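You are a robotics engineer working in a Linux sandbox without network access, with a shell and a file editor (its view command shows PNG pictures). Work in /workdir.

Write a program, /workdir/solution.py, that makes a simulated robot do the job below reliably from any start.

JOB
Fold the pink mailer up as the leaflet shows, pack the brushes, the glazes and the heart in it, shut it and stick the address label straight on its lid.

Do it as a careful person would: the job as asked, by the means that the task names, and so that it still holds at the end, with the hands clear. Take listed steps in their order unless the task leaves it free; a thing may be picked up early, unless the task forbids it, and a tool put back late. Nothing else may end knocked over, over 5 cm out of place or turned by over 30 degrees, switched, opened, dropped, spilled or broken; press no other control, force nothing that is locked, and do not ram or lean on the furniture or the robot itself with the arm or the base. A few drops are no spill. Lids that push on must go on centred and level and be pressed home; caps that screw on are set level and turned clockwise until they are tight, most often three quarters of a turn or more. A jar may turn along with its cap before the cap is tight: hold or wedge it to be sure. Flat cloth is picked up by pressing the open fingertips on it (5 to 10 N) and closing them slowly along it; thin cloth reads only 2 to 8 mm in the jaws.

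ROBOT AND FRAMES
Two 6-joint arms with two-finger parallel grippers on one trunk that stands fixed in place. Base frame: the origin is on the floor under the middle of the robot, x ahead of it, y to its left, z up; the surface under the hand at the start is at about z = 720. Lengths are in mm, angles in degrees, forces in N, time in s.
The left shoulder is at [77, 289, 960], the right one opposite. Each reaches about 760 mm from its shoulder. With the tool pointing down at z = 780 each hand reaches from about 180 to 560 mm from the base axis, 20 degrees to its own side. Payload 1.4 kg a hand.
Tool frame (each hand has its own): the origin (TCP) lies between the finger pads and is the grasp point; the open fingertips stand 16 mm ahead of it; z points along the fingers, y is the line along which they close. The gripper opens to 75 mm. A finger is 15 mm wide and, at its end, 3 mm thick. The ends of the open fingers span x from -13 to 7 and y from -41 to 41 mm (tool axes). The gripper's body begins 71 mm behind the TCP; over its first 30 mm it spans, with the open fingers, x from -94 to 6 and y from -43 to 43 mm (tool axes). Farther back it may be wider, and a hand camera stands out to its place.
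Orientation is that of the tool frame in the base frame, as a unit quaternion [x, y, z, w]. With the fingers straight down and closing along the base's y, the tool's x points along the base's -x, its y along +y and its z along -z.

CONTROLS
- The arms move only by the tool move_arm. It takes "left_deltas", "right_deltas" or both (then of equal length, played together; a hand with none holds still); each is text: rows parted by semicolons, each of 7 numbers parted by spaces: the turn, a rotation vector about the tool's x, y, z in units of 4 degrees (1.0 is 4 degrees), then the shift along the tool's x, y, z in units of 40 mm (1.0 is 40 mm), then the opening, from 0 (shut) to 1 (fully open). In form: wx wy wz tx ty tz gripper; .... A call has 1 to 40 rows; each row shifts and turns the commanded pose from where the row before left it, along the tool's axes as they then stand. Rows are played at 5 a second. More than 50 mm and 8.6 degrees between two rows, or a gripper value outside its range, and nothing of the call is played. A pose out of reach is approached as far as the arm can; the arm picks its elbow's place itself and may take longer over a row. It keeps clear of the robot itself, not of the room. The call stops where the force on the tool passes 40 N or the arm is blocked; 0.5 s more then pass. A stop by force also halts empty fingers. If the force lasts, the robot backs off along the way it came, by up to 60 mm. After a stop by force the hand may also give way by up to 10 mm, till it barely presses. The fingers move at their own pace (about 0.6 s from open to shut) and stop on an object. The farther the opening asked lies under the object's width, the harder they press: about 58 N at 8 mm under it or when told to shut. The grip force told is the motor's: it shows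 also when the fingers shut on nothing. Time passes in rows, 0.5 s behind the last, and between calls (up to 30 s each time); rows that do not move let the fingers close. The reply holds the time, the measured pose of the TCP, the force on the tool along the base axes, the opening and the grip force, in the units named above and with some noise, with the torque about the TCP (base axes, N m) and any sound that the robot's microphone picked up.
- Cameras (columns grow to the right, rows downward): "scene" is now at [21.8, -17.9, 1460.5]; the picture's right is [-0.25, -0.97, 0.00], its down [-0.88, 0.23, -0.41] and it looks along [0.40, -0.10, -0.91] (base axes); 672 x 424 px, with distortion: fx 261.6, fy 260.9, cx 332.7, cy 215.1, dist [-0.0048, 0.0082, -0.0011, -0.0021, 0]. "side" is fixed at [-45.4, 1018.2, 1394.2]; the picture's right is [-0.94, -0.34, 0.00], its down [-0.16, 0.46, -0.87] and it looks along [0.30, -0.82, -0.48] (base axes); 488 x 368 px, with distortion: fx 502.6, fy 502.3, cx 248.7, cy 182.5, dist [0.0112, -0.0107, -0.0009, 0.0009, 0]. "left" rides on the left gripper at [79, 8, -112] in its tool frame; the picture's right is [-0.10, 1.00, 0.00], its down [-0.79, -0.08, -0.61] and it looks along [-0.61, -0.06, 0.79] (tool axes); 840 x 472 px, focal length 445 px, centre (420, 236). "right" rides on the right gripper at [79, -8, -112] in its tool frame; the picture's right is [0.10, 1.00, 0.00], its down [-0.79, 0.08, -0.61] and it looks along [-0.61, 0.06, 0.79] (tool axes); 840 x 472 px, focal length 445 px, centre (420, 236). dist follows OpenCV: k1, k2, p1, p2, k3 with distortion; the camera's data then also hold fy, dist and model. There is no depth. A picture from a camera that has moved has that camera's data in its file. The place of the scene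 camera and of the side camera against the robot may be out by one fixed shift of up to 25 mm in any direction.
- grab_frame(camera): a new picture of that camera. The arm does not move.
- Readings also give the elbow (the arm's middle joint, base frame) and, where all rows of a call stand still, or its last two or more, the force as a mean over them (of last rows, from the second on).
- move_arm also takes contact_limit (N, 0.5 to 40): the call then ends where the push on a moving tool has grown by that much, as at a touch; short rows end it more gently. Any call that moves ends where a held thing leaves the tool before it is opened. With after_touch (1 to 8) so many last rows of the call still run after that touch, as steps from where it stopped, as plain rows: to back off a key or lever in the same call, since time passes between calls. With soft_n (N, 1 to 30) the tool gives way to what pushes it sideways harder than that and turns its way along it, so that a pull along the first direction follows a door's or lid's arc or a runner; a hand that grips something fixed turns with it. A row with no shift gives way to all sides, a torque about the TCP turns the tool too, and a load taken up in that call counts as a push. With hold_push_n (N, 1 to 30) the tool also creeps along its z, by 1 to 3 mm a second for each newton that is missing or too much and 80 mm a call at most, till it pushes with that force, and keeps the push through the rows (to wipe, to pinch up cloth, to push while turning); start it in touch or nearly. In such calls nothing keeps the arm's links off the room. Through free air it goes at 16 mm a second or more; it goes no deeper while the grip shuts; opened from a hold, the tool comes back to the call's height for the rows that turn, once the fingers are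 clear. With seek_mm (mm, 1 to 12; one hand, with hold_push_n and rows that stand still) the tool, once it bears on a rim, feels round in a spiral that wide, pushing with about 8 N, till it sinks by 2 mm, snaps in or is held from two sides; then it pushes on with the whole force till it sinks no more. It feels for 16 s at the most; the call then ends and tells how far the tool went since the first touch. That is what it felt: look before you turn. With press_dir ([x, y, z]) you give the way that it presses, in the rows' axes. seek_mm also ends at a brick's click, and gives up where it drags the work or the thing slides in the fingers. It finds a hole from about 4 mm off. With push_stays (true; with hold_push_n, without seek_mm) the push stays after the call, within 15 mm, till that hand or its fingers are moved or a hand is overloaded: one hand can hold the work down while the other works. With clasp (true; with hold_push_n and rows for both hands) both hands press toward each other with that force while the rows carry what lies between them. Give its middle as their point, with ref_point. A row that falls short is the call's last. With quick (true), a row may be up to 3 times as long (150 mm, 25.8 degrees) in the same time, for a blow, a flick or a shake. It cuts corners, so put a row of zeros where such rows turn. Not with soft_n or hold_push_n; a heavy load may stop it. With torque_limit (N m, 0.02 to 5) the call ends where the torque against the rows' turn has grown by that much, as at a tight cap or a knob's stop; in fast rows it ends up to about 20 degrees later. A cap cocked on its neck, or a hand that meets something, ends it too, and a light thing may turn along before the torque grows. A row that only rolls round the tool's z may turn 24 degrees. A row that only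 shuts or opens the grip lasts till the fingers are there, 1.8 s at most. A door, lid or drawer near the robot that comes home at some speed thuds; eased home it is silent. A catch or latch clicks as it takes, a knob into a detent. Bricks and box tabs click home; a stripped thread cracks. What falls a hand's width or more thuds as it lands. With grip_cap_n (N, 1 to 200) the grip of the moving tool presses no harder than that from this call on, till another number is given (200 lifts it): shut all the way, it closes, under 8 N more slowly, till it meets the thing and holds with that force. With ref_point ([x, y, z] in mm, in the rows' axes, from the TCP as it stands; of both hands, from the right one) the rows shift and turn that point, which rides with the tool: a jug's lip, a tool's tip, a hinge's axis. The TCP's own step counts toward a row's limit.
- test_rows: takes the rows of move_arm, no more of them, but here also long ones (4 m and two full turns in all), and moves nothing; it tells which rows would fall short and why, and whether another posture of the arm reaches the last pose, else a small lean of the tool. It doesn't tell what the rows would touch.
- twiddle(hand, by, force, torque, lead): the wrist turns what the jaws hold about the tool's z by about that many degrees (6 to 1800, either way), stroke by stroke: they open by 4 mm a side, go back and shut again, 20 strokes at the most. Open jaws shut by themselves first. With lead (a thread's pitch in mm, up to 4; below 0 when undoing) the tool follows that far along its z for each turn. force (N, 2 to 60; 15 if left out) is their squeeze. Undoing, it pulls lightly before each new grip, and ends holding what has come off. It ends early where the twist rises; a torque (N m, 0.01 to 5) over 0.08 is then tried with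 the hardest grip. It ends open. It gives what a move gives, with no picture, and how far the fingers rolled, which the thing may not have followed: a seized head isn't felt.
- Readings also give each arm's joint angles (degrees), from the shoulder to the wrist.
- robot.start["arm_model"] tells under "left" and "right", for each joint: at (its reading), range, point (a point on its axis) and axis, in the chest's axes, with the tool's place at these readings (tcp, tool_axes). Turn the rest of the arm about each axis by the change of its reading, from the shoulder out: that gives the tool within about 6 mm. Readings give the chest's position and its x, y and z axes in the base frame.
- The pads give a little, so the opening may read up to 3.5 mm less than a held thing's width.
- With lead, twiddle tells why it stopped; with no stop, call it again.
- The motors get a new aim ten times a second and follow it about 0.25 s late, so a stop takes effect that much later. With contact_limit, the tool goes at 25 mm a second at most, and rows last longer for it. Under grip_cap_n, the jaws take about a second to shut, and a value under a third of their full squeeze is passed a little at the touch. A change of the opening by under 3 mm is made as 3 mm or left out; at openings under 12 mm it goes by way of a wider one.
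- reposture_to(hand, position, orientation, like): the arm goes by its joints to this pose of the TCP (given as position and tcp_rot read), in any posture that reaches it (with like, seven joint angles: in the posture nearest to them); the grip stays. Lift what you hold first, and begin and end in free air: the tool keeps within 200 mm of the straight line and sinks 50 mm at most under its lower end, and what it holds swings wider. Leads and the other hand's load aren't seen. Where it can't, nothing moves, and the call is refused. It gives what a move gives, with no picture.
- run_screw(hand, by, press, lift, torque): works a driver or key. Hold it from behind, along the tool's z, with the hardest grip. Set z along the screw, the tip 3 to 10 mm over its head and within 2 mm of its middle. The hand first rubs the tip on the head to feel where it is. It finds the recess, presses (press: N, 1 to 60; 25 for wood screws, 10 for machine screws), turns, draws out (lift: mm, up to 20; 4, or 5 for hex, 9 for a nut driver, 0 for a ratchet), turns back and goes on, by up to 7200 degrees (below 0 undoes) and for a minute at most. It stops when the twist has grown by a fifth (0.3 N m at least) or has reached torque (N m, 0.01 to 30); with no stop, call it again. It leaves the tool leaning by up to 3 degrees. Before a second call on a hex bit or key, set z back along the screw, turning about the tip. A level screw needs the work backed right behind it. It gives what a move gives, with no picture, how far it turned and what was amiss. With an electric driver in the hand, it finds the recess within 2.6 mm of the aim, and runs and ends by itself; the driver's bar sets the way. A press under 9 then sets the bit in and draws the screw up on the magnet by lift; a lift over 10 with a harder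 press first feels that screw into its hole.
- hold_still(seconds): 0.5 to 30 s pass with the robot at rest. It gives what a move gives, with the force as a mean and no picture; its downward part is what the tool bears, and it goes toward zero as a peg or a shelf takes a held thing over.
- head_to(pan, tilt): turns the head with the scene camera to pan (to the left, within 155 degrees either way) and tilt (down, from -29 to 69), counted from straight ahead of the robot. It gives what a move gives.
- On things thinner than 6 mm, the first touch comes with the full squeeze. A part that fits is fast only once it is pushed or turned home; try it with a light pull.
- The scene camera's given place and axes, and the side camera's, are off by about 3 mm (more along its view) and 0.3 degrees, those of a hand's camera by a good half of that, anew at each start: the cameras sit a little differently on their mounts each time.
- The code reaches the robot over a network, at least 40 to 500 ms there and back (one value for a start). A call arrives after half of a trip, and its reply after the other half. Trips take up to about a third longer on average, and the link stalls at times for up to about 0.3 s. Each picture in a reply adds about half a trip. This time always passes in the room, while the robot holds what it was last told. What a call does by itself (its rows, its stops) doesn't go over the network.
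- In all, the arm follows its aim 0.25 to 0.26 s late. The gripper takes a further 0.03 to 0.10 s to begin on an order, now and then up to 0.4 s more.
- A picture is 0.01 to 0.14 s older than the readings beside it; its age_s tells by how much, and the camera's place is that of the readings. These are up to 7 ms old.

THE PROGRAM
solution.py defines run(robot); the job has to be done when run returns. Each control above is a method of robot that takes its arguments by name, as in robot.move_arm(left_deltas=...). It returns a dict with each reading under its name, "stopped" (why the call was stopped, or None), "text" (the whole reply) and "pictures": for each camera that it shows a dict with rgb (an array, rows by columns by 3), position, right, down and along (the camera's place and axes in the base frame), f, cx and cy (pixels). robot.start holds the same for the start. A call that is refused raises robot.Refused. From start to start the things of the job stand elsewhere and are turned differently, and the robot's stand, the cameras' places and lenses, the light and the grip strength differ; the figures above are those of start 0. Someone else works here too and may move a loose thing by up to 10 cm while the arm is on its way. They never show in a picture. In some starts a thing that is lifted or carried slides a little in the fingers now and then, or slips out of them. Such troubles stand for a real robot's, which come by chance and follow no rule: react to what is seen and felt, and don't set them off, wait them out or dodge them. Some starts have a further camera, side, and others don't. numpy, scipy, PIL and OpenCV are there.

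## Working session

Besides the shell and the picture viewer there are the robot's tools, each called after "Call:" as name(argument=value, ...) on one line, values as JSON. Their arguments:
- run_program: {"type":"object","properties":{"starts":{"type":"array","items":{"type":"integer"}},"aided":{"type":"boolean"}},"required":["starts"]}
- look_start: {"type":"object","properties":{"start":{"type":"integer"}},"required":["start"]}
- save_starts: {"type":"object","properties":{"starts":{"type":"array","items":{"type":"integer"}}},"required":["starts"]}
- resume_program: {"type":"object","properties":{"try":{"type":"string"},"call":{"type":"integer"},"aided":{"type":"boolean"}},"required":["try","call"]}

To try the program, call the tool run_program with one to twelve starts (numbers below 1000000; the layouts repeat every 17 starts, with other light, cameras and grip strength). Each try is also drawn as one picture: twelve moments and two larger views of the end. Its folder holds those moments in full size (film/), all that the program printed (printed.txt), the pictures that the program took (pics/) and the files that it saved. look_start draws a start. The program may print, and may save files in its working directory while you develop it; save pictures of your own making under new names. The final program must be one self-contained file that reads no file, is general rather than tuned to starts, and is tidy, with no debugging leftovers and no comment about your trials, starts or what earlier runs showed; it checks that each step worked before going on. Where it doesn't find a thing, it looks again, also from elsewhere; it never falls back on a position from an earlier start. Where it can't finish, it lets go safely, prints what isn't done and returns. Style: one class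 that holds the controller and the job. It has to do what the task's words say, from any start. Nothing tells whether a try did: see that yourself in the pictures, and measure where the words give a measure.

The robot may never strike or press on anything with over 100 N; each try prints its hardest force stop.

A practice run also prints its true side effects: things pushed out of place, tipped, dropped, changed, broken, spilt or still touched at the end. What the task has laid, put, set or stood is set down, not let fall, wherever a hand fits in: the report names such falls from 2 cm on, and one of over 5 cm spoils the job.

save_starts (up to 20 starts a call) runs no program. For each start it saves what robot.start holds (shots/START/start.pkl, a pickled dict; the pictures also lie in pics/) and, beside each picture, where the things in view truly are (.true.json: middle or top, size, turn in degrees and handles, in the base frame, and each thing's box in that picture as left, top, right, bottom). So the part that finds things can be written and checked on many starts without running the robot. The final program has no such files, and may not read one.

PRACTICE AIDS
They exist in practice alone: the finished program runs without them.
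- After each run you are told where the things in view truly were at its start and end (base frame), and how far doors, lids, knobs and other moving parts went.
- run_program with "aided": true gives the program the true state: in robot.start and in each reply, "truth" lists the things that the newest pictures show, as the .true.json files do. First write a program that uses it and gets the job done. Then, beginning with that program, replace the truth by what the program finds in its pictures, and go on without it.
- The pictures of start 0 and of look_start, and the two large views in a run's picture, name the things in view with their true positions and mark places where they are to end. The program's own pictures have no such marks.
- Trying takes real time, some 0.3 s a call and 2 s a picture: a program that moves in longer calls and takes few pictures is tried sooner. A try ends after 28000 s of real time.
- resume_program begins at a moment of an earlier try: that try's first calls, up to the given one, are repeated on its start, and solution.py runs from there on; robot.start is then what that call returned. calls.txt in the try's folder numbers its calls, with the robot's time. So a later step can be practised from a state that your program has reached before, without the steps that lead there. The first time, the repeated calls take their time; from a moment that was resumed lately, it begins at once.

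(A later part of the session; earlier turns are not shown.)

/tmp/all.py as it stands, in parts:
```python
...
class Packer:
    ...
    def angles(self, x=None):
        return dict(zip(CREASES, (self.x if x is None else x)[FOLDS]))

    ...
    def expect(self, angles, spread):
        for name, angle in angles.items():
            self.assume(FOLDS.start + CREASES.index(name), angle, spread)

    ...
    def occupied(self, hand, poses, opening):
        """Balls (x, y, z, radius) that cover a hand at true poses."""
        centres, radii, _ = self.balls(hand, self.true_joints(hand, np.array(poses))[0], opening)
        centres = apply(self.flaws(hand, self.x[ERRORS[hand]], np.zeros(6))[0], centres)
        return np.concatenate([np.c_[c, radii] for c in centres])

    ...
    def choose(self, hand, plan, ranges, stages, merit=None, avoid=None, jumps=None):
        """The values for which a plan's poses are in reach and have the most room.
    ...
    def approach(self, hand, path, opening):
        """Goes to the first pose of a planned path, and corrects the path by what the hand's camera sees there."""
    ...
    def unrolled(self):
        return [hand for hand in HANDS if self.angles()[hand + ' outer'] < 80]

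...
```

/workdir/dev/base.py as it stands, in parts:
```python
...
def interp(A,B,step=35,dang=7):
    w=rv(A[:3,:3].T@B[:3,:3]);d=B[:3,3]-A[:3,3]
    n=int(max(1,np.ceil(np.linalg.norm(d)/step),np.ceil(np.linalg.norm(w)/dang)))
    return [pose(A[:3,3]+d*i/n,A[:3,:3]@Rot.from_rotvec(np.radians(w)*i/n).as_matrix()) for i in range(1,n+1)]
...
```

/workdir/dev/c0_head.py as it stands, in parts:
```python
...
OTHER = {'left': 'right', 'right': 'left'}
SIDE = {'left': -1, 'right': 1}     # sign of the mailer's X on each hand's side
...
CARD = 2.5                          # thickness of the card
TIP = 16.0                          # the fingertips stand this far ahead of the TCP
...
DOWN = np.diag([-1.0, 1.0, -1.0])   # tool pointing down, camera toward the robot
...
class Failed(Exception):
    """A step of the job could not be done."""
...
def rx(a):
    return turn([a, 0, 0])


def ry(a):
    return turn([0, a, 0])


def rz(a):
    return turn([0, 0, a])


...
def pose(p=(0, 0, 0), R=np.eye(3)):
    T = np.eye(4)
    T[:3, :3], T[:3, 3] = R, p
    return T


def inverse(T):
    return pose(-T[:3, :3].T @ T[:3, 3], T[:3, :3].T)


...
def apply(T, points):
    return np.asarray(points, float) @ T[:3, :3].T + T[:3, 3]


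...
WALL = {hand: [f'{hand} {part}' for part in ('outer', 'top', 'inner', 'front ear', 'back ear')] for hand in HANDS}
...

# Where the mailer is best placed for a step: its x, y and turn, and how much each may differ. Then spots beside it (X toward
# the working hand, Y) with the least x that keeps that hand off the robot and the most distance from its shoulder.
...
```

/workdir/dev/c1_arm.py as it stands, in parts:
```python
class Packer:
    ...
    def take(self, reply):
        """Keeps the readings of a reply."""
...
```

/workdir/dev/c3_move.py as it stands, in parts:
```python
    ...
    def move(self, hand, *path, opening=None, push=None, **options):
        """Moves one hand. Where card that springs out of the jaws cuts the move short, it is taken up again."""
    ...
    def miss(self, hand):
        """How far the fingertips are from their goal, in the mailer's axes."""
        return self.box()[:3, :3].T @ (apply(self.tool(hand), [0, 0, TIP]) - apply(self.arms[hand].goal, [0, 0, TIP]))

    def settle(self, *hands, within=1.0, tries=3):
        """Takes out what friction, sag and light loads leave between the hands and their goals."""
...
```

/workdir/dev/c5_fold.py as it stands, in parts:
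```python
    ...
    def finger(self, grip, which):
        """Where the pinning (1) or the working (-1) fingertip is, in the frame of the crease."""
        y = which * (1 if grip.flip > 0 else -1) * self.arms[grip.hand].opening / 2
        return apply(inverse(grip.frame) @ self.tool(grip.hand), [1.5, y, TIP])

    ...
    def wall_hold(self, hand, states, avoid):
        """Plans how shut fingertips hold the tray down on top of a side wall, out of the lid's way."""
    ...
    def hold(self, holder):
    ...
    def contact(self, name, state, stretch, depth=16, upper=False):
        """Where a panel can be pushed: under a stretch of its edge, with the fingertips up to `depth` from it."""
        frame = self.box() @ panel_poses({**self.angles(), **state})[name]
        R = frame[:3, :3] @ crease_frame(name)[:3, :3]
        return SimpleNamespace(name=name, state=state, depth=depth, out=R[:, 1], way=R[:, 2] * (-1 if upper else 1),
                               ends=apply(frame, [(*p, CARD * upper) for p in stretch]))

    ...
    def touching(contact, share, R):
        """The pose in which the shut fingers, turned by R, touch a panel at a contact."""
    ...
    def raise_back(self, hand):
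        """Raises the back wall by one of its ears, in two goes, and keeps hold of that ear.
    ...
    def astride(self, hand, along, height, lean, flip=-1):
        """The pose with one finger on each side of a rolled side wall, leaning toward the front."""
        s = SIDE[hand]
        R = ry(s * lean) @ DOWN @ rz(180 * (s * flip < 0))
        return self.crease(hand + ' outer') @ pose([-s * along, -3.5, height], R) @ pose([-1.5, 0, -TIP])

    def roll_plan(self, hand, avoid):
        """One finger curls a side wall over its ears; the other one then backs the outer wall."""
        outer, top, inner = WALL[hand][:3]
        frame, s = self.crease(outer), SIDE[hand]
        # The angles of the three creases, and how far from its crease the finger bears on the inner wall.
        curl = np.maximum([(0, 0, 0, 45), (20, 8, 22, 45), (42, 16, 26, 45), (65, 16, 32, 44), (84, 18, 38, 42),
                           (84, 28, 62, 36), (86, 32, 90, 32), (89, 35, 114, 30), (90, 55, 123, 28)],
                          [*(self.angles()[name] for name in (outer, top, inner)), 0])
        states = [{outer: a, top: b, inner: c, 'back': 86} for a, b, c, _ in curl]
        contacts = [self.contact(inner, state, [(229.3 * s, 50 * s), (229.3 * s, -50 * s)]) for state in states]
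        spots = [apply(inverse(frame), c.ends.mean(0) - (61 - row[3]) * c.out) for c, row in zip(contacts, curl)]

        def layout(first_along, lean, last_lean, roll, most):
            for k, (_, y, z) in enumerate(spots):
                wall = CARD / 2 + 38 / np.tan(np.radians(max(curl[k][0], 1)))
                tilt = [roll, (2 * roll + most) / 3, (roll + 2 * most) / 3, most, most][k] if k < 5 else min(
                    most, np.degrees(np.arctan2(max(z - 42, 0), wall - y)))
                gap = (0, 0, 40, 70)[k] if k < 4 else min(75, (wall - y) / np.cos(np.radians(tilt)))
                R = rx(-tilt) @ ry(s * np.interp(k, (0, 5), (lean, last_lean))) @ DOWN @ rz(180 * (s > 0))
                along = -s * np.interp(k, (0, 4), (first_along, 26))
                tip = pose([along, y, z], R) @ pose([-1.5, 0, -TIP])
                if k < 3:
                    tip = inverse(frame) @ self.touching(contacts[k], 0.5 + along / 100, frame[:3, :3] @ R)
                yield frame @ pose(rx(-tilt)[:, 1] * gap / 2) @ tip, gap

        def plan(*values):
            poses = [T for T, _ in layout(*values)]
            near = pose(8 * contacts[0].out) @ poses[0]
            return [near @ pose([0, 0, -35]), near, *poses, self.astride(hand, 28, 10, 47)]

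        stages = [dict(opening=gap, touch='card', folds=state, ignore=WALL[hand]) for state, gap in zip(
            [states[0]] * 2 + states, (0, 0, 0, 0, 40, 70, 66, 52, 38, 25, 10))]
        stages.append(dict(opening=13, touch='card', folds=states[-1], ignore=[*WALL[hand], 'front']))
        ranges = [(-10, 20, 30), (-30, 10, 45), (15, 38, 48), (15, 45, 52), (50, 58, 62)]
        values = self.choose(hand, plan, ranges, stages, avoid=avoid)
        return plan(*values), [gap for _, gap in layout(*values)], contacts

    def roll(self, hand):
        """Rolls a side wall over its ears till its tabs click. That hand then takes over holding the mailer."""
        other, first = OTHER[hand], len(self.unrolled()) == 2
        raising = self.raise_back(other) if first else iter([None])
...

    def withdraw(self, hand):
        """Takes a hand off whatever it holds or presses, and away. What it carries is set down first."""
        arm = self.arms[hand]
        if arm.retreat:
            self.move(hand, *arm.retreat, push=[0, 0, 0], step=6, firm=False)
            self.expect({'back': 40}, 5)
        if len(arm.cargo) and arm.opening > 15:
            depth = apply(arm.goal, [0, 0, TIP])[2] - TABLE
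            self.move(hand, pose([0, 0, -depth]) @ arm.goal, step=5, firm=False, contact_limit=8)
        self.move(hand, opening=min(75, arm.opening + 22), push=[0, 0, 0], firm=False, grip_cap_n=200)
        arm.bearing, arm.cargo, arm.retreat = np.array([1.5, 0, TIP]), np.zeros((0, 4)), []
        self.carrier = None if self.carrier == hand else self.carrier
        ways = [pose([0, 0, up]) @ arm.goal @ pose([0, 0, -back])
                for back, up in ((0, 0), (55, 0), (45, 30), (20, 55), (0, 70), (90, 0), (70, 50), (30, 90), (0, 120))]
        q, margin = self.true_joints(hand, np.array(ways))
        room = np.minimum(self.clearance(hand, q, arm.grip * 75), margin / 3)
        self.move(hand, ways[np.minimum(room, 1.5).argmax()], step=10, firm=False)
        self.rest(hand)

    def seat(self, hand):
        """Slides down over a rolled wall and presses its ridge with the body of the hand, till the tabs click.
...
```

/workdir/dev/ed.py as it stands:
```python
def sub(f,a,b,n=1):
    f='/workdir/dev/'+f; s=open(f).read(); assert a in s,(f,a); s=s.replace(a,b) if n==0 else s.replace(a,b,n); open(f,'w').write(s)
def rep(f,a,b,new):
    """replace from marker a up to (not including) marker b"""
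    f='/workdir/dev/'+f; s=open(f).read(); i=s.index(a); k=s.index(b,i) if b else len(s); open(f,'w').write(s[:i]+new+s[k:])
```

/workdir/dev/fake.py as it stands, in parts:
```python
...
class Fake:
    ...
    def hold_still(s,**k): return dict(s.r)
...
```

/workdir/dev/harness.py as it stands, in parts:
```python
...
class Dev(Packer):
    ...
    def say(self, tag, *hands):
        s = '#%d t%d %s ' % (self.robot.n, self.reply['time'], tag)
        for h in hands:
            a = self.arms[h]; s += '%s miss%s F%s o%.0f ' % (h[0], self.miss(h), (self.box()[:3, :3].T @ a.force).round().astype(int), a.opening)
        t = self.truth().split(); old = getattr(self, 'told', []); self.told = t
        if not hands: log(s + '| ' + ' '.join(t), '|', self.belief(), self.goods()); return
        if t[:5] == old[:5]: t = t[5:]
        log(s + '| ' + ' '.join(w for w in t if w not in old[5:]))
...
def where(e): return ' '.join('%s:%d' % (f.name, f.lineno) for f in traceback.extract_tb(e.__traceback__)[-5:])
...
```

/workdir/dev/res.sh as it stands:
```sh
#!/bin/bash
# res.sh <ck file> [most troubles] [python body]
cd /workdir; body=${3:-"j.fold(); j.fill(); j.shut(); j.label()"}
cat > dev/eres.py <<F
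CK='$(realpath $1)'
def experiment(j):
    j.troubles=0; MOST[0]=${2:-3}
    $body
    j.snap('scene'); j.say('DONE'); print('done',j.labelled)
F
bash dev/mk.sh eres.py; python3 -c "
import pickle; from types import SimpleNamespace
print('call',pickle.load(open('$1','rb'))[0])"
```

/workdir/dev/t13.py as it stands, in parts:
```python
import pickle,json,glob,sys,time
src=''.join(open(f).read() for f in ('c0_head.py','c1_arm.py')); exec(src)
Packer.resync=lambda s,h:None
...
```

```bash
cd /workdir; python3 - <<'F'
import sys; sys.path.insert(0,'dev')
from ed import *
s=open('dev/c5_fold.py').read()
a=s.index("    def roll_plan(self"); b=s.index("    def withdraw(self")
s=s[:a]+'''    def roll_plan(self, hand, avoid):
        """One finger curls a side wall over its ears; the other one then backs the outer wall.

        A wall that is curled already is stood up by the backing finger. Returns poses, openings and pushes.
        """
        outer, top, inner = WALL[hand][:3]
        frame, s, begun = self.crease(outer), SIDE[hand], [self.angles()[name] for name in (outer, top, inner)]
        curl, curled = np.maximum(CURL[:, :3], begun), sum(begun) > 115
        if curled:
            curl[:5, 0] = np.linspace(begun[0] - 4, 85, 5)
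        states = [{outer: a, top: b, inner: c, 'back': 86} for a, b, c in curl]
        contacts = [self.contact(inner, state, [(229.3 * s, 50 * s), (229.3 * s, -50 * s)]) for state in states]
        spots = [apply(inverse(frame), c.ends.mean(0) - (61 - reach) * c.out) for c, reach in zip(contacts, CURL[:, 3])]
        pushes = [c.way * across - c.out * along for c, (across, along) in zip(contacts, CURL[:, 5:])]
        if curled:
            pushes[:5] = [-frame[:3, 1]] * 5

        def layout(first_along, lean, last_lean, roll, most):
            for k, (_, y, z) in enumerate(spots):
                wall = CARD / 2 + 38 / np.tan(np.radians(max(curl[k][0], 1)))
                tilt = min(most, np.degrees(np.arctan2(max(z - 42, 0), wall - y)))
                gap = min(75, (wall - y) / np.cos(np.radians(tilt)))
                if k < 5:
                    tilt = tilt if curled else np.interp(k, (0, 3), (roll, most))
                    gap = 72 if curled else gap if k == 4 else CURL[k, 4]
                R = rx(-tilt) @ ry(s * np.interp(k, (0, 5), (lean, last_lean))) @ DOWN @ rz(180 * (s > 0))
                along, across = -s * np.interp(k, (0, 4), (first_along, 26)), rx(-tilt)[:, 1] * gap
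                tip = pose([along, y, z], R) @ pose([-1.5, 0, -TIP])
                if curled and k < 5:
                    tip = pose(rx(curl[k][0]) @ [along, 40, -CARD / 2] - across, R) @ pose([-1.5, 0, -TIP])
                elif k < 3:
                    tip = inverse(frame) @ self.touching(contacts[k], 0.5 + along / 100, frame[:3, :3] @ R)
                yield frame @ pose(across / 2) @ tip, gap

        def plan(*values):
            poses = [T for T, _ in layout(*values)]
            near = pose(8 * (frame[:3, 1] if curled else contacts[0].out)) @ poses[0]
            return [near @ pose([0, 0, -35]), near, *poses, self.astride(hand, 28, 10, 47)]

        gaps = np.where(curled & (np.arange(9) < 5), 72, CURL[:, 4])
        stages = [dict(opening=gaps[k], touch='card', folds=states[k], ignore=WALL[hand]) for k in (0, 0, *range(9))]
        stages.append(dict(opening=13, touch='card', folds=states[-1], ignore=[*WALL[hand], 'front']))
        ranges = [(-10, 20, 30), (-30, 10, 45), (15, 38, 48), (15, 45, 52), (50, 58, 62)]
        values = self.choose(hand, plan, ranges, stages, avoid=avoid)
        return plan(*values), [gap for _, gap in layout(*values)], pushes

    def roll(self, hand):
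        """Rolls a side wall over its ears till its tabs click. That hand then takes over holding the mailer."""
        other, first = OTHER[hand], len(self.unrolled()) == 2
        raising = self.raise_back(other) if first else iter([None])
        path, gaps, pushes = self.roll_plan(hand, next(raising))
        holder = None if first or self.carrier else self.wall_hold(other, [{}], self.occupied(hand, path, 50))
        yield
        next(raising, None)
        path = self.approach(hand, path, gaps[0])
        if holder:
            self.hold(holder)
        self.move(hand, path[1], step=6)
        self.settle(hand, tries=1)
        for k, (T, gap, push) in enumerate(zip(path[2:], gaps, pushes)):
            self.move(hand, T, opening=gap * (k < 8), ramp=True, push=push, step=7, firm=False)
            self.say('roll %d' % k, hand)
            if k < 5 and np.linalg.norm(self.miss(hand)) > 20:
                break
            if first and k == 6:
                crease = self.crease('back')
                self.move(other, crease @ pose(R=rx(8)) @ inverse(crease) @ self.arms[other].goal, step=3)
                self.say('upright', other)
        self.take(self.robot.hold_still(seconds=0.5))
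        self.say('squeezed', hand)
        if not (4 < self.arms[hand].opening < 22 and self.seat(hand)):
            self.expect({hand + ' outer': 45, hand + ' top': 30, hand + ' inner': 65}, 10)
            raise Failed(f'the tabs of the {hand} wall do not click')
        self.expect({name: 90 for name in WALL[hand]}, 1.5)
        self.expect({'front': 87, 'back': 87}, 1.5)
        self.move(hand, opening=0, push=[0, 0, -12], firm=False)
        self.arms[other].retreat = []
        self.withdraw(other)
        self.carrier = hand

'''+s[b:]
open('dev/c5_fold.py','w').write(s)
sub('c0_head.py',"# Where the mailer is best placed","""# The stages of rolling a side wall: the angles of its three creases, how far from its crease a finger bears on the
# inner wall, about how far the jaws are open, and the push across that wall and along it.
CURL = np.array([(0, 0, 0, 45, 0, 0.5, 2), (20, 8, 22, 45, 0, 1, 1), (42, 16, 26, 45, 40, 1, 0),
                 (65, 16, 32, 44, 70, 0.5, 0), (84, 18, 38, 42, 66, 0.3, 0), (84, 28, 62, 36, 52, 2, 0),
                 (86, 32, 90, 32, 38, 3, 0), (89, 35, 114, 30, 25, 2.5, 0), (90, 55, 123, 28, 10, 1, 0)])

# Where the mailer is best placed""")
F
cat dev/c6_lid.py dev/c7_pack.py dev/c8_label.py; bash dev/res.sh runs/054_start25/ck_lifting_the_inner_walls.pkl 3 "j.fold_walls(); j.bend('wing', 74, j.fold_wing, 'lid'); j.bend('flap', 68, j.fold_flap, 'lid'); j.fill(); j.shut(); j.label()"
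```

```text
    # ------------------------------------------------------------ the lid

    def fold_wing(self, hand):
        """One finger curls a wing forward; the other one then backs the lid, and the two overfold the crease."""
        s, name = SIDE[hand], hand + ' wing'
        frame = self.crease(name) @ pose(R=rz(90 * s))      # x to the right, y up the lid, z toward the tray
        # The wing's angle, the front fingertip's place outside the crease and before the lid, the opening.
        curl = [(0, 36, -14, 20), (10, 36, 12, 30), (35, 30, 34, 45), (60, 19, 42, 55), (90, 0, 40, 52),
                (112, -15, 32, 42), (132, -26, 25, 30), (152, -30, 17, 19.5)]

        def plan(height, lean, askew):
            R = rx(-90) @ rz(90 - 90 * s + s * askew) @ ry(lean) @ DOWN
            poses = [frame @ pose([s * out, 122 + height, ahead], R) @ pose([-7, s * gap / 2, -TIP])
                     for _, out, ahead, gap in curl]
            return [pose(frame[:3, :3] @ [s * 30, 30, -5]) @ poses[0], *poses, pose(frame[:3, :3] @ [s * 50, 20, 0]) @ poses[3]]

        stages = [dict(opening=gap, touch='card', folds={name: angle}, ignore=[name, 'lid'])
                  for angle, _, _, gap in (curl[0], *curl, curl[3])]
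        path = plan(*self.choose(hand, plan, [(58, 64, 72), (42, 55, 70), (-4, 2, 18)], stages))
        holder = self.floor_hold(OTHER[hand], [{}, {name: 90}, {name: 150}], self.occupied(hand, path, 50), (-10, 25, 60), 12, 30)
        yield
        path = self.approach(hand, path, curl[0][3])
        self.hold(holder)
        for T, (angle, _, _, gap) in zip(path[1:], curl):
            self.move(hand, T, opening=gap, ramp=True, push=frame[:3, 0] * -s * 1.5 * (angle > 50), step=7, firm=False)
            if angle == 0:
                self.settle(hand, tries=1)
            self.say('wing %d' % angle, hand)
        self.take(self.robot.hold_still(seconds=3))
        self.say('held', hand)
        for k in (6, 5, 4):
            self.move(hand, path[1 + k], opening=curl[k][3], ramp=True, push=[0, 0, 0], step=10, firm=False)
        self.move(hand, path[-1], step=12)
        self.expect({name: 86}, 5)
        self.rest(hand)
        self.let_go(holder.hand)
        self.watch(name)

    def fold_flap(self, hand):
        states = ((20, 0), (50, -16), (75, -32), (100, -48), (122, -60), (148, -72), (118, -55), (85, -38))
        return self.swing(hand, 'flap', [{'flap': flap, 'lid': lid} for flap, lid in states], {'flap': 81, 'lid': -32})

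    def shut_lid(self, hand):
        """Takes lid and flap between the jaws, bends the flap in past the front wall and presses the lid home."""
        s, open_at = SIDE[hand], 90 - self.angles()['lid']

        def heading(angle):
            return np.array([0, -np.cos(np.radians(angle)), np.sin(np.radians(angle))])

        def spots(rise, bend):
            """The crease of the flap, and where the fingertips bear on the lid and on the flap."""
            edge = np.array([0, 59, 64.25]) + 114.5 * heading(rise)
            return (edge, edge - (27 if rise < 40 else 22) * heading(rise) + CARD / 2 * heading(rise + 90),
                    edge + 32 * heading(rise - bend) + CARD / 2 * heading(rise - bend + 90))

        steps = []      # the rear fingertip's place, the hand's lean toward the front, the opening, the creases
        for rise, behind in ((open_at, 12), ((open_at + 82) / 2, 2), (82, 1)):
            steps.append((spots(rise, 80)[0] + 22 * heading(-100) + [0, behind, 0], 8, 75, rise, 80))
        steps += [(spots(rise, 80)[1], lean, 75, rise, 80) for rise, lean in ((64, -2), (48, -6), (34, 0))]
        for rise, bend in ((34, 100), (34, 122), (28, 122), (21, 118)):
            _, rear, front = spots(rise, bend)
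            steps.append((rear, np.degrees(np.arctan2(*(rear - front)[:0:-1])), np.linalg.norm(rear - front), rise, bend))
        steps += [(spots(rise, 90)[1], lean, gap, rise, 98) for rise, lean, gap in ((19, 18, 50), (16, 4, 62), (8, 2, 64), (1, 2, 64))]

        def plan(across, outward):
            poses = [self.box() @ pose(rear + [s * across, 0, 0], rx(lean) @ ry(s * outward) @ rz(90 + 90 * s) @ DOWN)
                     @ pose([-1.5, s * gap / 2, -TIP]) for rear, lean, gap, _, _ in steps]
            return [poses[0] @ pose([0, 0, -70]), *poses]

        stages = [dict(opening=gap, touch='card', folds={'lid': 90 - rise, 'flap': bend}, ignore=['lid', 'flap'])
                  for _, _, gap, rise, bend in (steps[0], *steps)]
        path = plan(*self.choose(hand, plan, [(10, 30, 45), (0, 20, 35)], stages))
        holder = self.wall_hold(OTHER[hand], [stage['folds'] for stage in stages[1::3]], self.occupied(hand, path[::2], 75))
        yield
        path = self.approach(hand, path, 75)
        self.hold(holder)
        for T, (_, _, gap, rise, bend) in zip(path[1:], steps):
            self.move(hand, T, opening=gap, ramp=True, step=7, firm=False,
                      push=self.box()[:3, :3] @ (heading(rise - 90) * (rise < 100) + np.array([0, 2, -1]) * (bend > 110)))
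            if bend == 80 and rise in (open_at, 34):
                self.settle(hand, tries=2)
            self.say('shut %d %d' % (rise, bend), hand)
        self.move(hand, push=[0, 0, -12])
        self.say('pressed', hand)
        home = self.miss(hand)[2] < 6
        self.move(hand, push=[0, 0, 0])
        self.move(hand, pose([0, 0, 40]) @ self.arms[hand].goal, step=10)
        self.expect({'lid': 90 if home else 55, 'flap': 89}, 1 if home else 15)
        self.rest(hand)
        self.let_go(holder.hand)
        self.watch('lid')

    # ------------------------------------------------------------ packing

    def packed(self, name):
        """Whether a thing was last seen in the tray, clear of where the wings and the flap come down."""
        good = GOODS[name]
        outline = disc(good.length / 2) if name == 'heart' else oblong(good.length, good.width - 2)
        X, Y, _ = apply(inverse(self.box()) @ self.places[name], np.c_[outline, 0 * outline[:, 0]]).T
        return np.abs(X).max() < 86 and -55 < Y.min() and Y.max() < 63

    def find(self, hand, name):
        """Seeks a thing that is not where it was: from the head, and then with a hand's camera from several places."""
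        self.rest(hand)
        if self.seek(self.watch(), name, 330, 180):
            return
        last = self.places[name][:3, 3]
        for point in (last, *(last + rz(angle) @ [90, 0, 0] for angle in (0, 120, 240)), self.box()[:3, 3]):
            way = (point - self.arms[hand].base) * [1, 1, 0]
            try:
                cam = self.look(hand, point, 0.4 * unit(way) - [0, 0, 1], (190, 260, 320), 35)
            except Failed:
                continue
            if self.seek(cam, name, 130 + np.linalg.norm(point - last), 180):
                return
        raise Failed(f'the {name} cannot be found')

    def pack_plan(self, hand, name):
        """The grip on a thing, and its place in the tray, that suit both the picking up and the setting down."""
        good, start = GOODS[name], self.places[name]

        def layout(lean, roll, flip, around):
            R = rx(roll) @ rz(180 * (flip > 0)) @ ry(-lean) @ DOWN
            grip = pose([good.handle, 0, 0], R) @ pose([1, 0, 6 - TIP])
            tips = apply(grip, [(x, y * (good.width / 2 + 5), TIP) for x in (-4, 7) for y in (-1, 1)])
            return (pose([0, 0, 3.5 - good.height - tips[:, 2].min()]) @ grip,
                    pose([0, good.row, CARD + good.height], rz(good.yaw + 180 * (around > 0))))

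        def plan(*values):
            grip, place = layout(*values)
            T = self.box() @ place @ grip
            return [start @ grip @ VIEW, start @ grip, pose([0, 0, 85]) @ T, T]

        wide = min(good.width + 22, 75)
        stages = [dict(opening=wide), dict(opening=wide, touch='all', ignore=[name, 'board']),
                  dict(opening=good.width), dict(opening=good.width + 7, touch='all', ignore=['floor', name])]
        ranges = [(-35, 15, 55), (-25, 0, 25), (-1, 0, 1), (-1, 0, 1)]
        return layout(*self.choose(hand, plan, ranges, stages, jumps=(0, 2)))

    def pick(self, hand, name):
        """Picks a thing up from where the hand's camera sees it. Returns the grip on it and its place in the tray."""
        arm, good = self.arms[hand], GOODS[name]
        for _ in range(5):
            grip, place = self.pack_plan(hand, name)
            planned = self.places[name]
            self.go(hand, planned @ grip @ VIEW, min(good.width + 22, 75))
            if not self.seek(self.shot(hand), name, 35, 18):
                self.find(hand, name)
            elif np.abs(difference(self.places[name], planned)).max() < 14:
                break
        else:
            raise Failed(f'the {name} cannot be made out')
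        T = self.places[name] @ grip
        self.move(hand, pose([0, 0, 24]) @ T, step=10)
        self.settle(hand, tries=2)
        self.move(hand, T, step=6)
        self.settle(hand, tries=1)
        self.move(hand, opening=0, grip_cap_n=12)
        self.say('gripped', hand)
        if not -6 < arm.opening - good.width < 5:
            raise Failed(f'the fingers missed the {name}')
        del self.things[name]
        along = np.linspace(-1, 1, 7) * (good.length - good.width) / 2
        arm.cargo = np.c_[apply(inverse(grip), [(x, 0, -good.height / 2) for x in along]), np.full(7, good.width / 2)]
        self.move(hand, pose([0, 0, 40]) @ T, step=8)
        return grip, place

    def pack(self, hand, name):
        """Sets a thing down in the tray and nudges it back into its row."""
        arm, good = self.arms[hand], GOODS[name]
        self.pack_plan(hand, name)
        yield
        grip, place = self.pick(hand, name)
        path = self.approach(hand, [pose([0, 0, z]) @ self.planned @ place @ grip for z in (85, 24, 0)], None)
        self.say('carried', hand)
        if arm.opening < good.width - 8:
            raise Failed(f'the {name} slipped out of the fingers')
        self.move(hand, path[1], step=10)
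        self.settle(hand, tries=2)
        self.move(hand, path[2], step=5)
        self.move(hand, push=[0, 0, -2])
        self.say('set', hand)
        self.move(hand, opening=good.width + 7, push=[0, 0, 0], grip_cap_n=200)
        arm.cargo = np.zeros((0, 4))
        self.move(hand, path[1], step=6)
        back, T = self.box()[:3, 1], pose([0, 0, 2]) @ path[2]
        if good.end > good.row:
            first, last = -good.width / 2 - 12, good.end - good.width / 2 - good.row - 4
            spread = 2 * max(last + good.row - 10, 0)
            self.move(hand, pose(first * back) @ path[1], opening=0, step=10)
            self.move(hand, pose(first * back) @ T, step=8)
            self.move(hand, pose((last - spread / 2) * back) @ T, opening=spread, ramp=True, step=4)
            self.settle(hand, tries=1)
            self.say('nudged', hand)
            self.move(hand, pose(-6 * back + [0, 0, 2]) @ arm.goal, step=6)
        self.move(hand, pose([0, 0, 65]) @ arm.goal, step=12)
        self.move(hand, path[0], opening=75, step=12)
        self.places[name] = self.box() @ pose([0, good.end - good.row, 0]) @ place
        cam = self.shot(hand)
        self.loosen(2, 1)
        if not (self.track(cam) and self.seek(cam, name, 30, 18)):
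            self.find(hand, name)
        self.say('packed')

    # ------------------------------------------------------------ the label
    # Its frame: origin in the middle of its face, Y from the barcode end, which overhangs the feeder, to the other one.

    @staticmethod
    def on_label(T, tip, heading, pitch, flip, opening=0.0):
        """The pose with the lower fingertip at a place in the label's frame, pointing along the label and down."""
        R = rz(heading) @ rx(-90 - pitch)
        return T @ pose(tip + R @ [0, -opening / 2, 0], R @ rz(180 * (flip > 0))) @ pose([-1.5, 0, -TIP])

    def spot_label(self, hand):
        """Measures where the label lies on its feeder, with a hand's camera."""
        for reach, far in ((25, (130, 170, 260)), (130, (220, 280, 330)), (130, (150, 200, 330))):
            point = self.places['label'][:3, 3]
            way = (point - self.arms[hand].base) * [1, 1, 0]
            cam = self.look(hand, point, 0.25 * unit(way) - [0, 0, 1], far)
            score, T = self.locate(cam, 'label', self.places['label'], reach, 12 if reach < 100 else 48, DARK)
            self.note('label', '%.2f' % score, difference(T, self.places['label'])[[0, 1, 5]])
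            if score > 0.65:
                self.keep('label', T)
                self.keep('feeder', T)
                if reach < 100 or far[1] < 250:
                    return
        raise Failed('the label is not to be seen')

    def scoop_plan(self, hand, heading, pitch, flip):
        """The lower finger goes under the label's free end and bends it up; then the upper one closes on it."""
        def reach(angle):
            return rz(heading) @ rx(-90 - angle)[:, 2]

        grip, wide = np.array([0, -27.0, 0]), np.interp(pitch, (35, 70), (30, 56))
        under = grip - 11 * reach(0) + 11 * reach(pitch)
        tips = [(under - 45 * reach(pitch), wide), (under - 6 * reach(0), wide), (under, wide), (grip, wide), (grip, 0)]
        return [(self.on_label(self.places['label'], tip, heading, pitch, flip, gap), gap) for tip, gap in tips]

    def lay_plan(self, heading, pitch, flip):
        """The far end of the label comes down first; then the rest is rolled down toward the fingers."""
        place, poses = self.box() @ LABEL, []
        for chord, lift in ((pitch + 3, 25), (pitch + 3, 6), (pitch, 0), (0.7 * pitch, 0), (0.4 * pitch, 0), (9, 0)):
            length = 66 * (1 - np.radians(pitch - chord) ** 2 / 10)
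            tip = np.array([0, 38, lift]) + rx(-chord) @ [0, -length, 0]
            poses.append(self.on_label(place, tip, heading, pitch, flip))
        away = [pose(place[:3, :3] @ rz(heading) @ [0, -back, back / 5]) @ poses[-1] for back in (14, 35)]
        return [*poses, *away, pose([0, 0, 30]) @ away[-1]]

    def label_plan(self, hand):
        """How one hand takes the label and lays it, and how the other one pins its far end."""
        def plan(heading, flip, steep, pitch):
            return [T for T, _ in self.scoop_plan(hand, heading, steep, flip)] + self.lay_plan(heading, pitch, flip)

        stages = [dict(opening=45)] + [dict(opening=gap, touch='card', ignore=['label']) for gap in (45, 45, 45, 0)]
        stages += [dict(opening=10, touch='card')] * 9
        ranges = [(-25, 0, 25), (-1, 0, 1), (30, 35, 75), (36, 40, 64)]
        heading, flip, steep, pitch = self.choose(hand, plan, ranges, stages, jumps=(0, 1, 2, 3, *range(5, 13)))
        place = self.box() @ LABEL

        def pin(twist, forward, leftward):
            T = self.standing(place[:3, :3] @ tilted(forward, leftward, twist), apply(place, [0, 26, 0]))
            return [pose([0, 0, 30]) @ T, T]

        ranges = [(-180, 90, 180), (-45, -SIDE[hand] * 25, 45), (-45, -10, 30)]
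        values = self.choose(OTHER[hand], pin, ranges, [dict(opening=0, touch='card')] * 2,
                             avoid=self.occupied(hand, self.lay_plan(heading, pitch, flip)[5::3], 14))
        self.note('label plan', [heading, flip, steep, pitch], values)
        return heading, flip, steep, pitch, SimpleNamespace(hand=OTHER[hand], path=pin(*values), opening=0, force=8)

    def take_label(self, hand, heading, flip, steep):
        """Pinches the overhanging end of the label and lifts it off the feeder."""
        path = self.scoop_plan(hand, heading, steep, flip)
        self.go(hand, *path[0])
        for k, (T, gap) in enumerate(path[1:]):
            self.move(hand, T, opening=gap, ramp=True, step=3, grip_cap_n=200)
            if k == 0:
                self.settle(hand)
            self.lab('scoop %d' % k, hand)
        self.move(hand)
        self.move(hand, pose([0, 0, 70]) @ T, step=4)
        self.lab('lifted', hand)
        del self.things['label']
        self.arms[hand].cargo = np.array([(x, 0, z, 8) for x in (-18, 18) for z in (35, 55, 75)], float)

    def lay_label(self, hand, heading, flip, pitch, holder):
        """Lays the label on the lid, and draws the finger off its glue while the other hand pins it."""
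        self.go(hand, self.lay_plan(heading, pitch, flip)[0])
        self.arms[hand].cargo = np.zeros((0, 4))
        self.loosen(1, 0.4)
        if not self.track(self.shot(hand)):
            raise Failed('the mailer is not where it was')
        path = self.lay_plan(heading, pitch, flip)
        self.move(hand, path[1], step=6)
        self.settle(hand)
        self.lab('near', hand)
        self.move(hand, *path[2:6], step=4)
        self.lab('down', hand)
        self.hold(holder)
        self.move(hand, opening=14)
        self.move(hand, *path[6:8], step=3, firm=False)
        self.move(hand, path[8], step=10, firm=False)
        self.lab('off', hand)
        self.rest(hand)
        self.let_go(holder.hand)

    def press_label(self, hand):
        """Dabs the label down all over with the open fingertips."""
        place = self.box() @ LABEL

        def plan(twist, forward, leftward):
            R = place[:3, :3] @ rz(90 if twist > 0 else -90) @ ry(forward) @ DOWN
            return [self.standing(R, apply(place, [0, y, 0])) for y in np.linspace(30, -30, 6)]

        path = plan(*self.choose(hand, plan, [(-1, 0, 1), (-40, 0, 40), (0, 0, 0)], [dict(opening=26, touch='card')] * 6))
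        self.go(hand, pose([0, 0, 25]) @ path[0], 26)
        for T in path:
            self.move(hand, pose([0, 0, 6]) @ T, step=8)
            self.move(hand, T, push=[0, 0, -8], step=3)
            self.move(hand, pose([0, 0, 6]) @ T, push=[0, 0, 0], step=3)
        self.let_go(hand)

    def label_error(self, hand):
        """By how many mm and degrees the label is off its place on the lid, or None if it is not seen there."""
        place = self.box() @ LABEL
        cam = self.look(hand, apply(self.box(), [0, 0, 66]), place[:3, :3] @ [-0.3 * SIDE[hand], 0.1, -1], (180, 220, 300))
        self.loosen(2, 1)
        self.track(cam)
        self.rest(hand)
        score, T = self.locate(cam, 'label', self.box() @ LABEL, 45, 30, PINK)
        error = difference(T, self.box() @ LABEL)
        self.note('label on lid', '%.2f' % score, error[[0, 1, 5]])
        return (np.hypot(*error[:2]), abs(error[5])) if score > 0.6 else None

    def stick_label(self, hand):
        self.label_plan(hand)
        yield
        self.spot_label(hand)
        self.planned = self.box()
        heading, flip, steep, pitch, holder = self.label_plan(hand)
        self.take_label(hand, heading, flip, steep)
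        self.lay_label(hand, heading, flip, pitch, holder)
        self.press_label(hand)
        self.labelled = self.label_error(hand)
call 276
```

Call:
resume_program(try="054_start25", call=276, aided=true)

```text
start 25: the program ran to its end; ended at 1553 s after 399 calls; force stops 0; side effects: kit label is still touched; picture: runs/068_start25/film.png
truly, at the start (base frame, mm): pink mailer middle [375.0, -1.0, 721.0], turned -76.0 degrees; brushes middle [533.0, 399.0, 738.0], turned -58.0 degrees; pink mailer inside top [379.0, 0.0, 723.0], turned -76.0 degrees; glazes middle [471.0, 357.0, 739.0], turned -53.0 degrees; heart middle [419.0, 298.0, 738.0], turned -62.0 degrees; address label middle [413.0, -312.0, 795.0], turned -116.0 degrees; label feeder middle [453.0, -332.0, 757.0], turned -116.0 degrees; pink mailer left inner wall middle [326.0, 192.0, 721.0], turned to 0.0 degrees (shut 90.0, open 0.0); pink mailer left wall top middle [334.0, 159.0, 721.0], turned to -0.0 degrees (shut 90.0, open 0.0); pink mailer left outer wall middle [343.0, 125.0, 721.0], turned to -0.0 degrees (shut 90.0, open 0.0); pink mailer left back ear middle [432.0, 139.0, 721.0], turned to 0.0 degrees (shut 90.0, open 0.0); pink mailer left front ear middle [259.0, 94.0, 721.0], turned to -0.0 degrees (shut 90.0, open 0.0); goods board middle [471.0, 357.0, 725.0], turned -56.0 degrees; pink mailer left lid wing middle [523.0, 151.0, 721.0], turned to 0.0 degrees (shut 90.0, open 0.0); pink mailer right inner wall middle [425.0, -194.0, 721.0], turned to 0.0 degrees (shut 90.0, open 0.0); pink mailer back wall middle [463.0, 22.0, 721.0], turned to -0.0 degrees (shut 90.0, open 0.0)
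truly, at the end (base frame, mm): pink mailer middle [415.0, -31.0, 721.0], turned -93.0 degrees; brushes middle [458.0, -34.0, 731.0], turned -93.0 degrees; pink mailer inside top [419.0, -31.0, 723.0], turned -93.0 degrees; glazes middle [430.0, -33.0, 732.0], turned -93.0 degrees; heart middle [391.0, -32.0, 731.0], turned -92.0 degrees; address label middle [431.0, -300.0, 831.0], turned 114.0 degrees; label feeder middle [453.0, -332.0, 757.0], turned -117.0 degrees; pink mailer right wall top middle [410.0, -126.0, 785.0], turned to 88.7 degrees (shut 90.0, open 0.0); pink mailer right lid wing middle [408.0, -119.0, 801.0], turned to 88.2 degrees (shut 90.0, open 0.0); pink mailer right outer wall middle [410.0, -130.0, 753.0], turned to 89.6 degrees (shut 90.0, open 0.0); pink mailer right back ear middle [442.0, -128.0, 751.0], turned to 90.0 degrees (shut 90.0, open 0.0); pink mailer right inner wall middle [410.0, -123.0, 754.0], turned to 90.6 degrees (shut 90.0, open 0.0); pink mailer right front ear middle [378.0, -124.0, 751.0], turned to 89.9 degrees (shut 90.0, open 0.0); pink mailer lid middle [427.0, -32.0, 819.0], turned to 52.1 degrees (shut 90.0, open 0.0); pink mailer tuck flap middle [357.0, -28.0, 840.0], turned to 65.2 degrees (shut 90.0, open 0.0); pink mailer back wall middle [474.0, -35.0, 753.0], turned to 90.9 degrees (shut 90.0, open 0.0)
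truly, parts that move: pink mailer left inner wall turns from 90 (shut) to 0 (open) degrees: 0 at the start, 0 to 121.8 on the way, 90.8 at the end; pink mailer left wall top turns from 90 (shut) to 0 (open) degrees: -0 at the start, -4.1 to 90 on the way, 88.4 at the end; pink mailer left outer wall turns from 90 (shut) to 0 (open) degrees: -0 at the start, -0 to 91.1 on the way, 89.6 at the end; pink mailer left back ear turns from 90 (shut) to 0 (open) degrees: 0 at the start, 0 to 100.3 on the way, 89.5 at the end; pink mailer left front ear turns from 90 (shut) to 0 (open) degrees: -0 at the start, -0 to 94.4 on the way, 89.5 at the end; pink mailer left lid wing turns from 90 (shut) to 0 (open) degrees: 0 at the start, -0.9 to 149.7 on the way, 88.1 at the end; pink mailer right inner wall turns from 90 (shut) to 0 (open) degrees: 0 at the start, 0 to 139.1 on the way, 90.6 at the end; pink mailer back wall turns from 90 (shut) to 0 (open) degrees: -0 at the start, -0.1 to 91.2 on the way, 90.9 at the end
too many troubles
```

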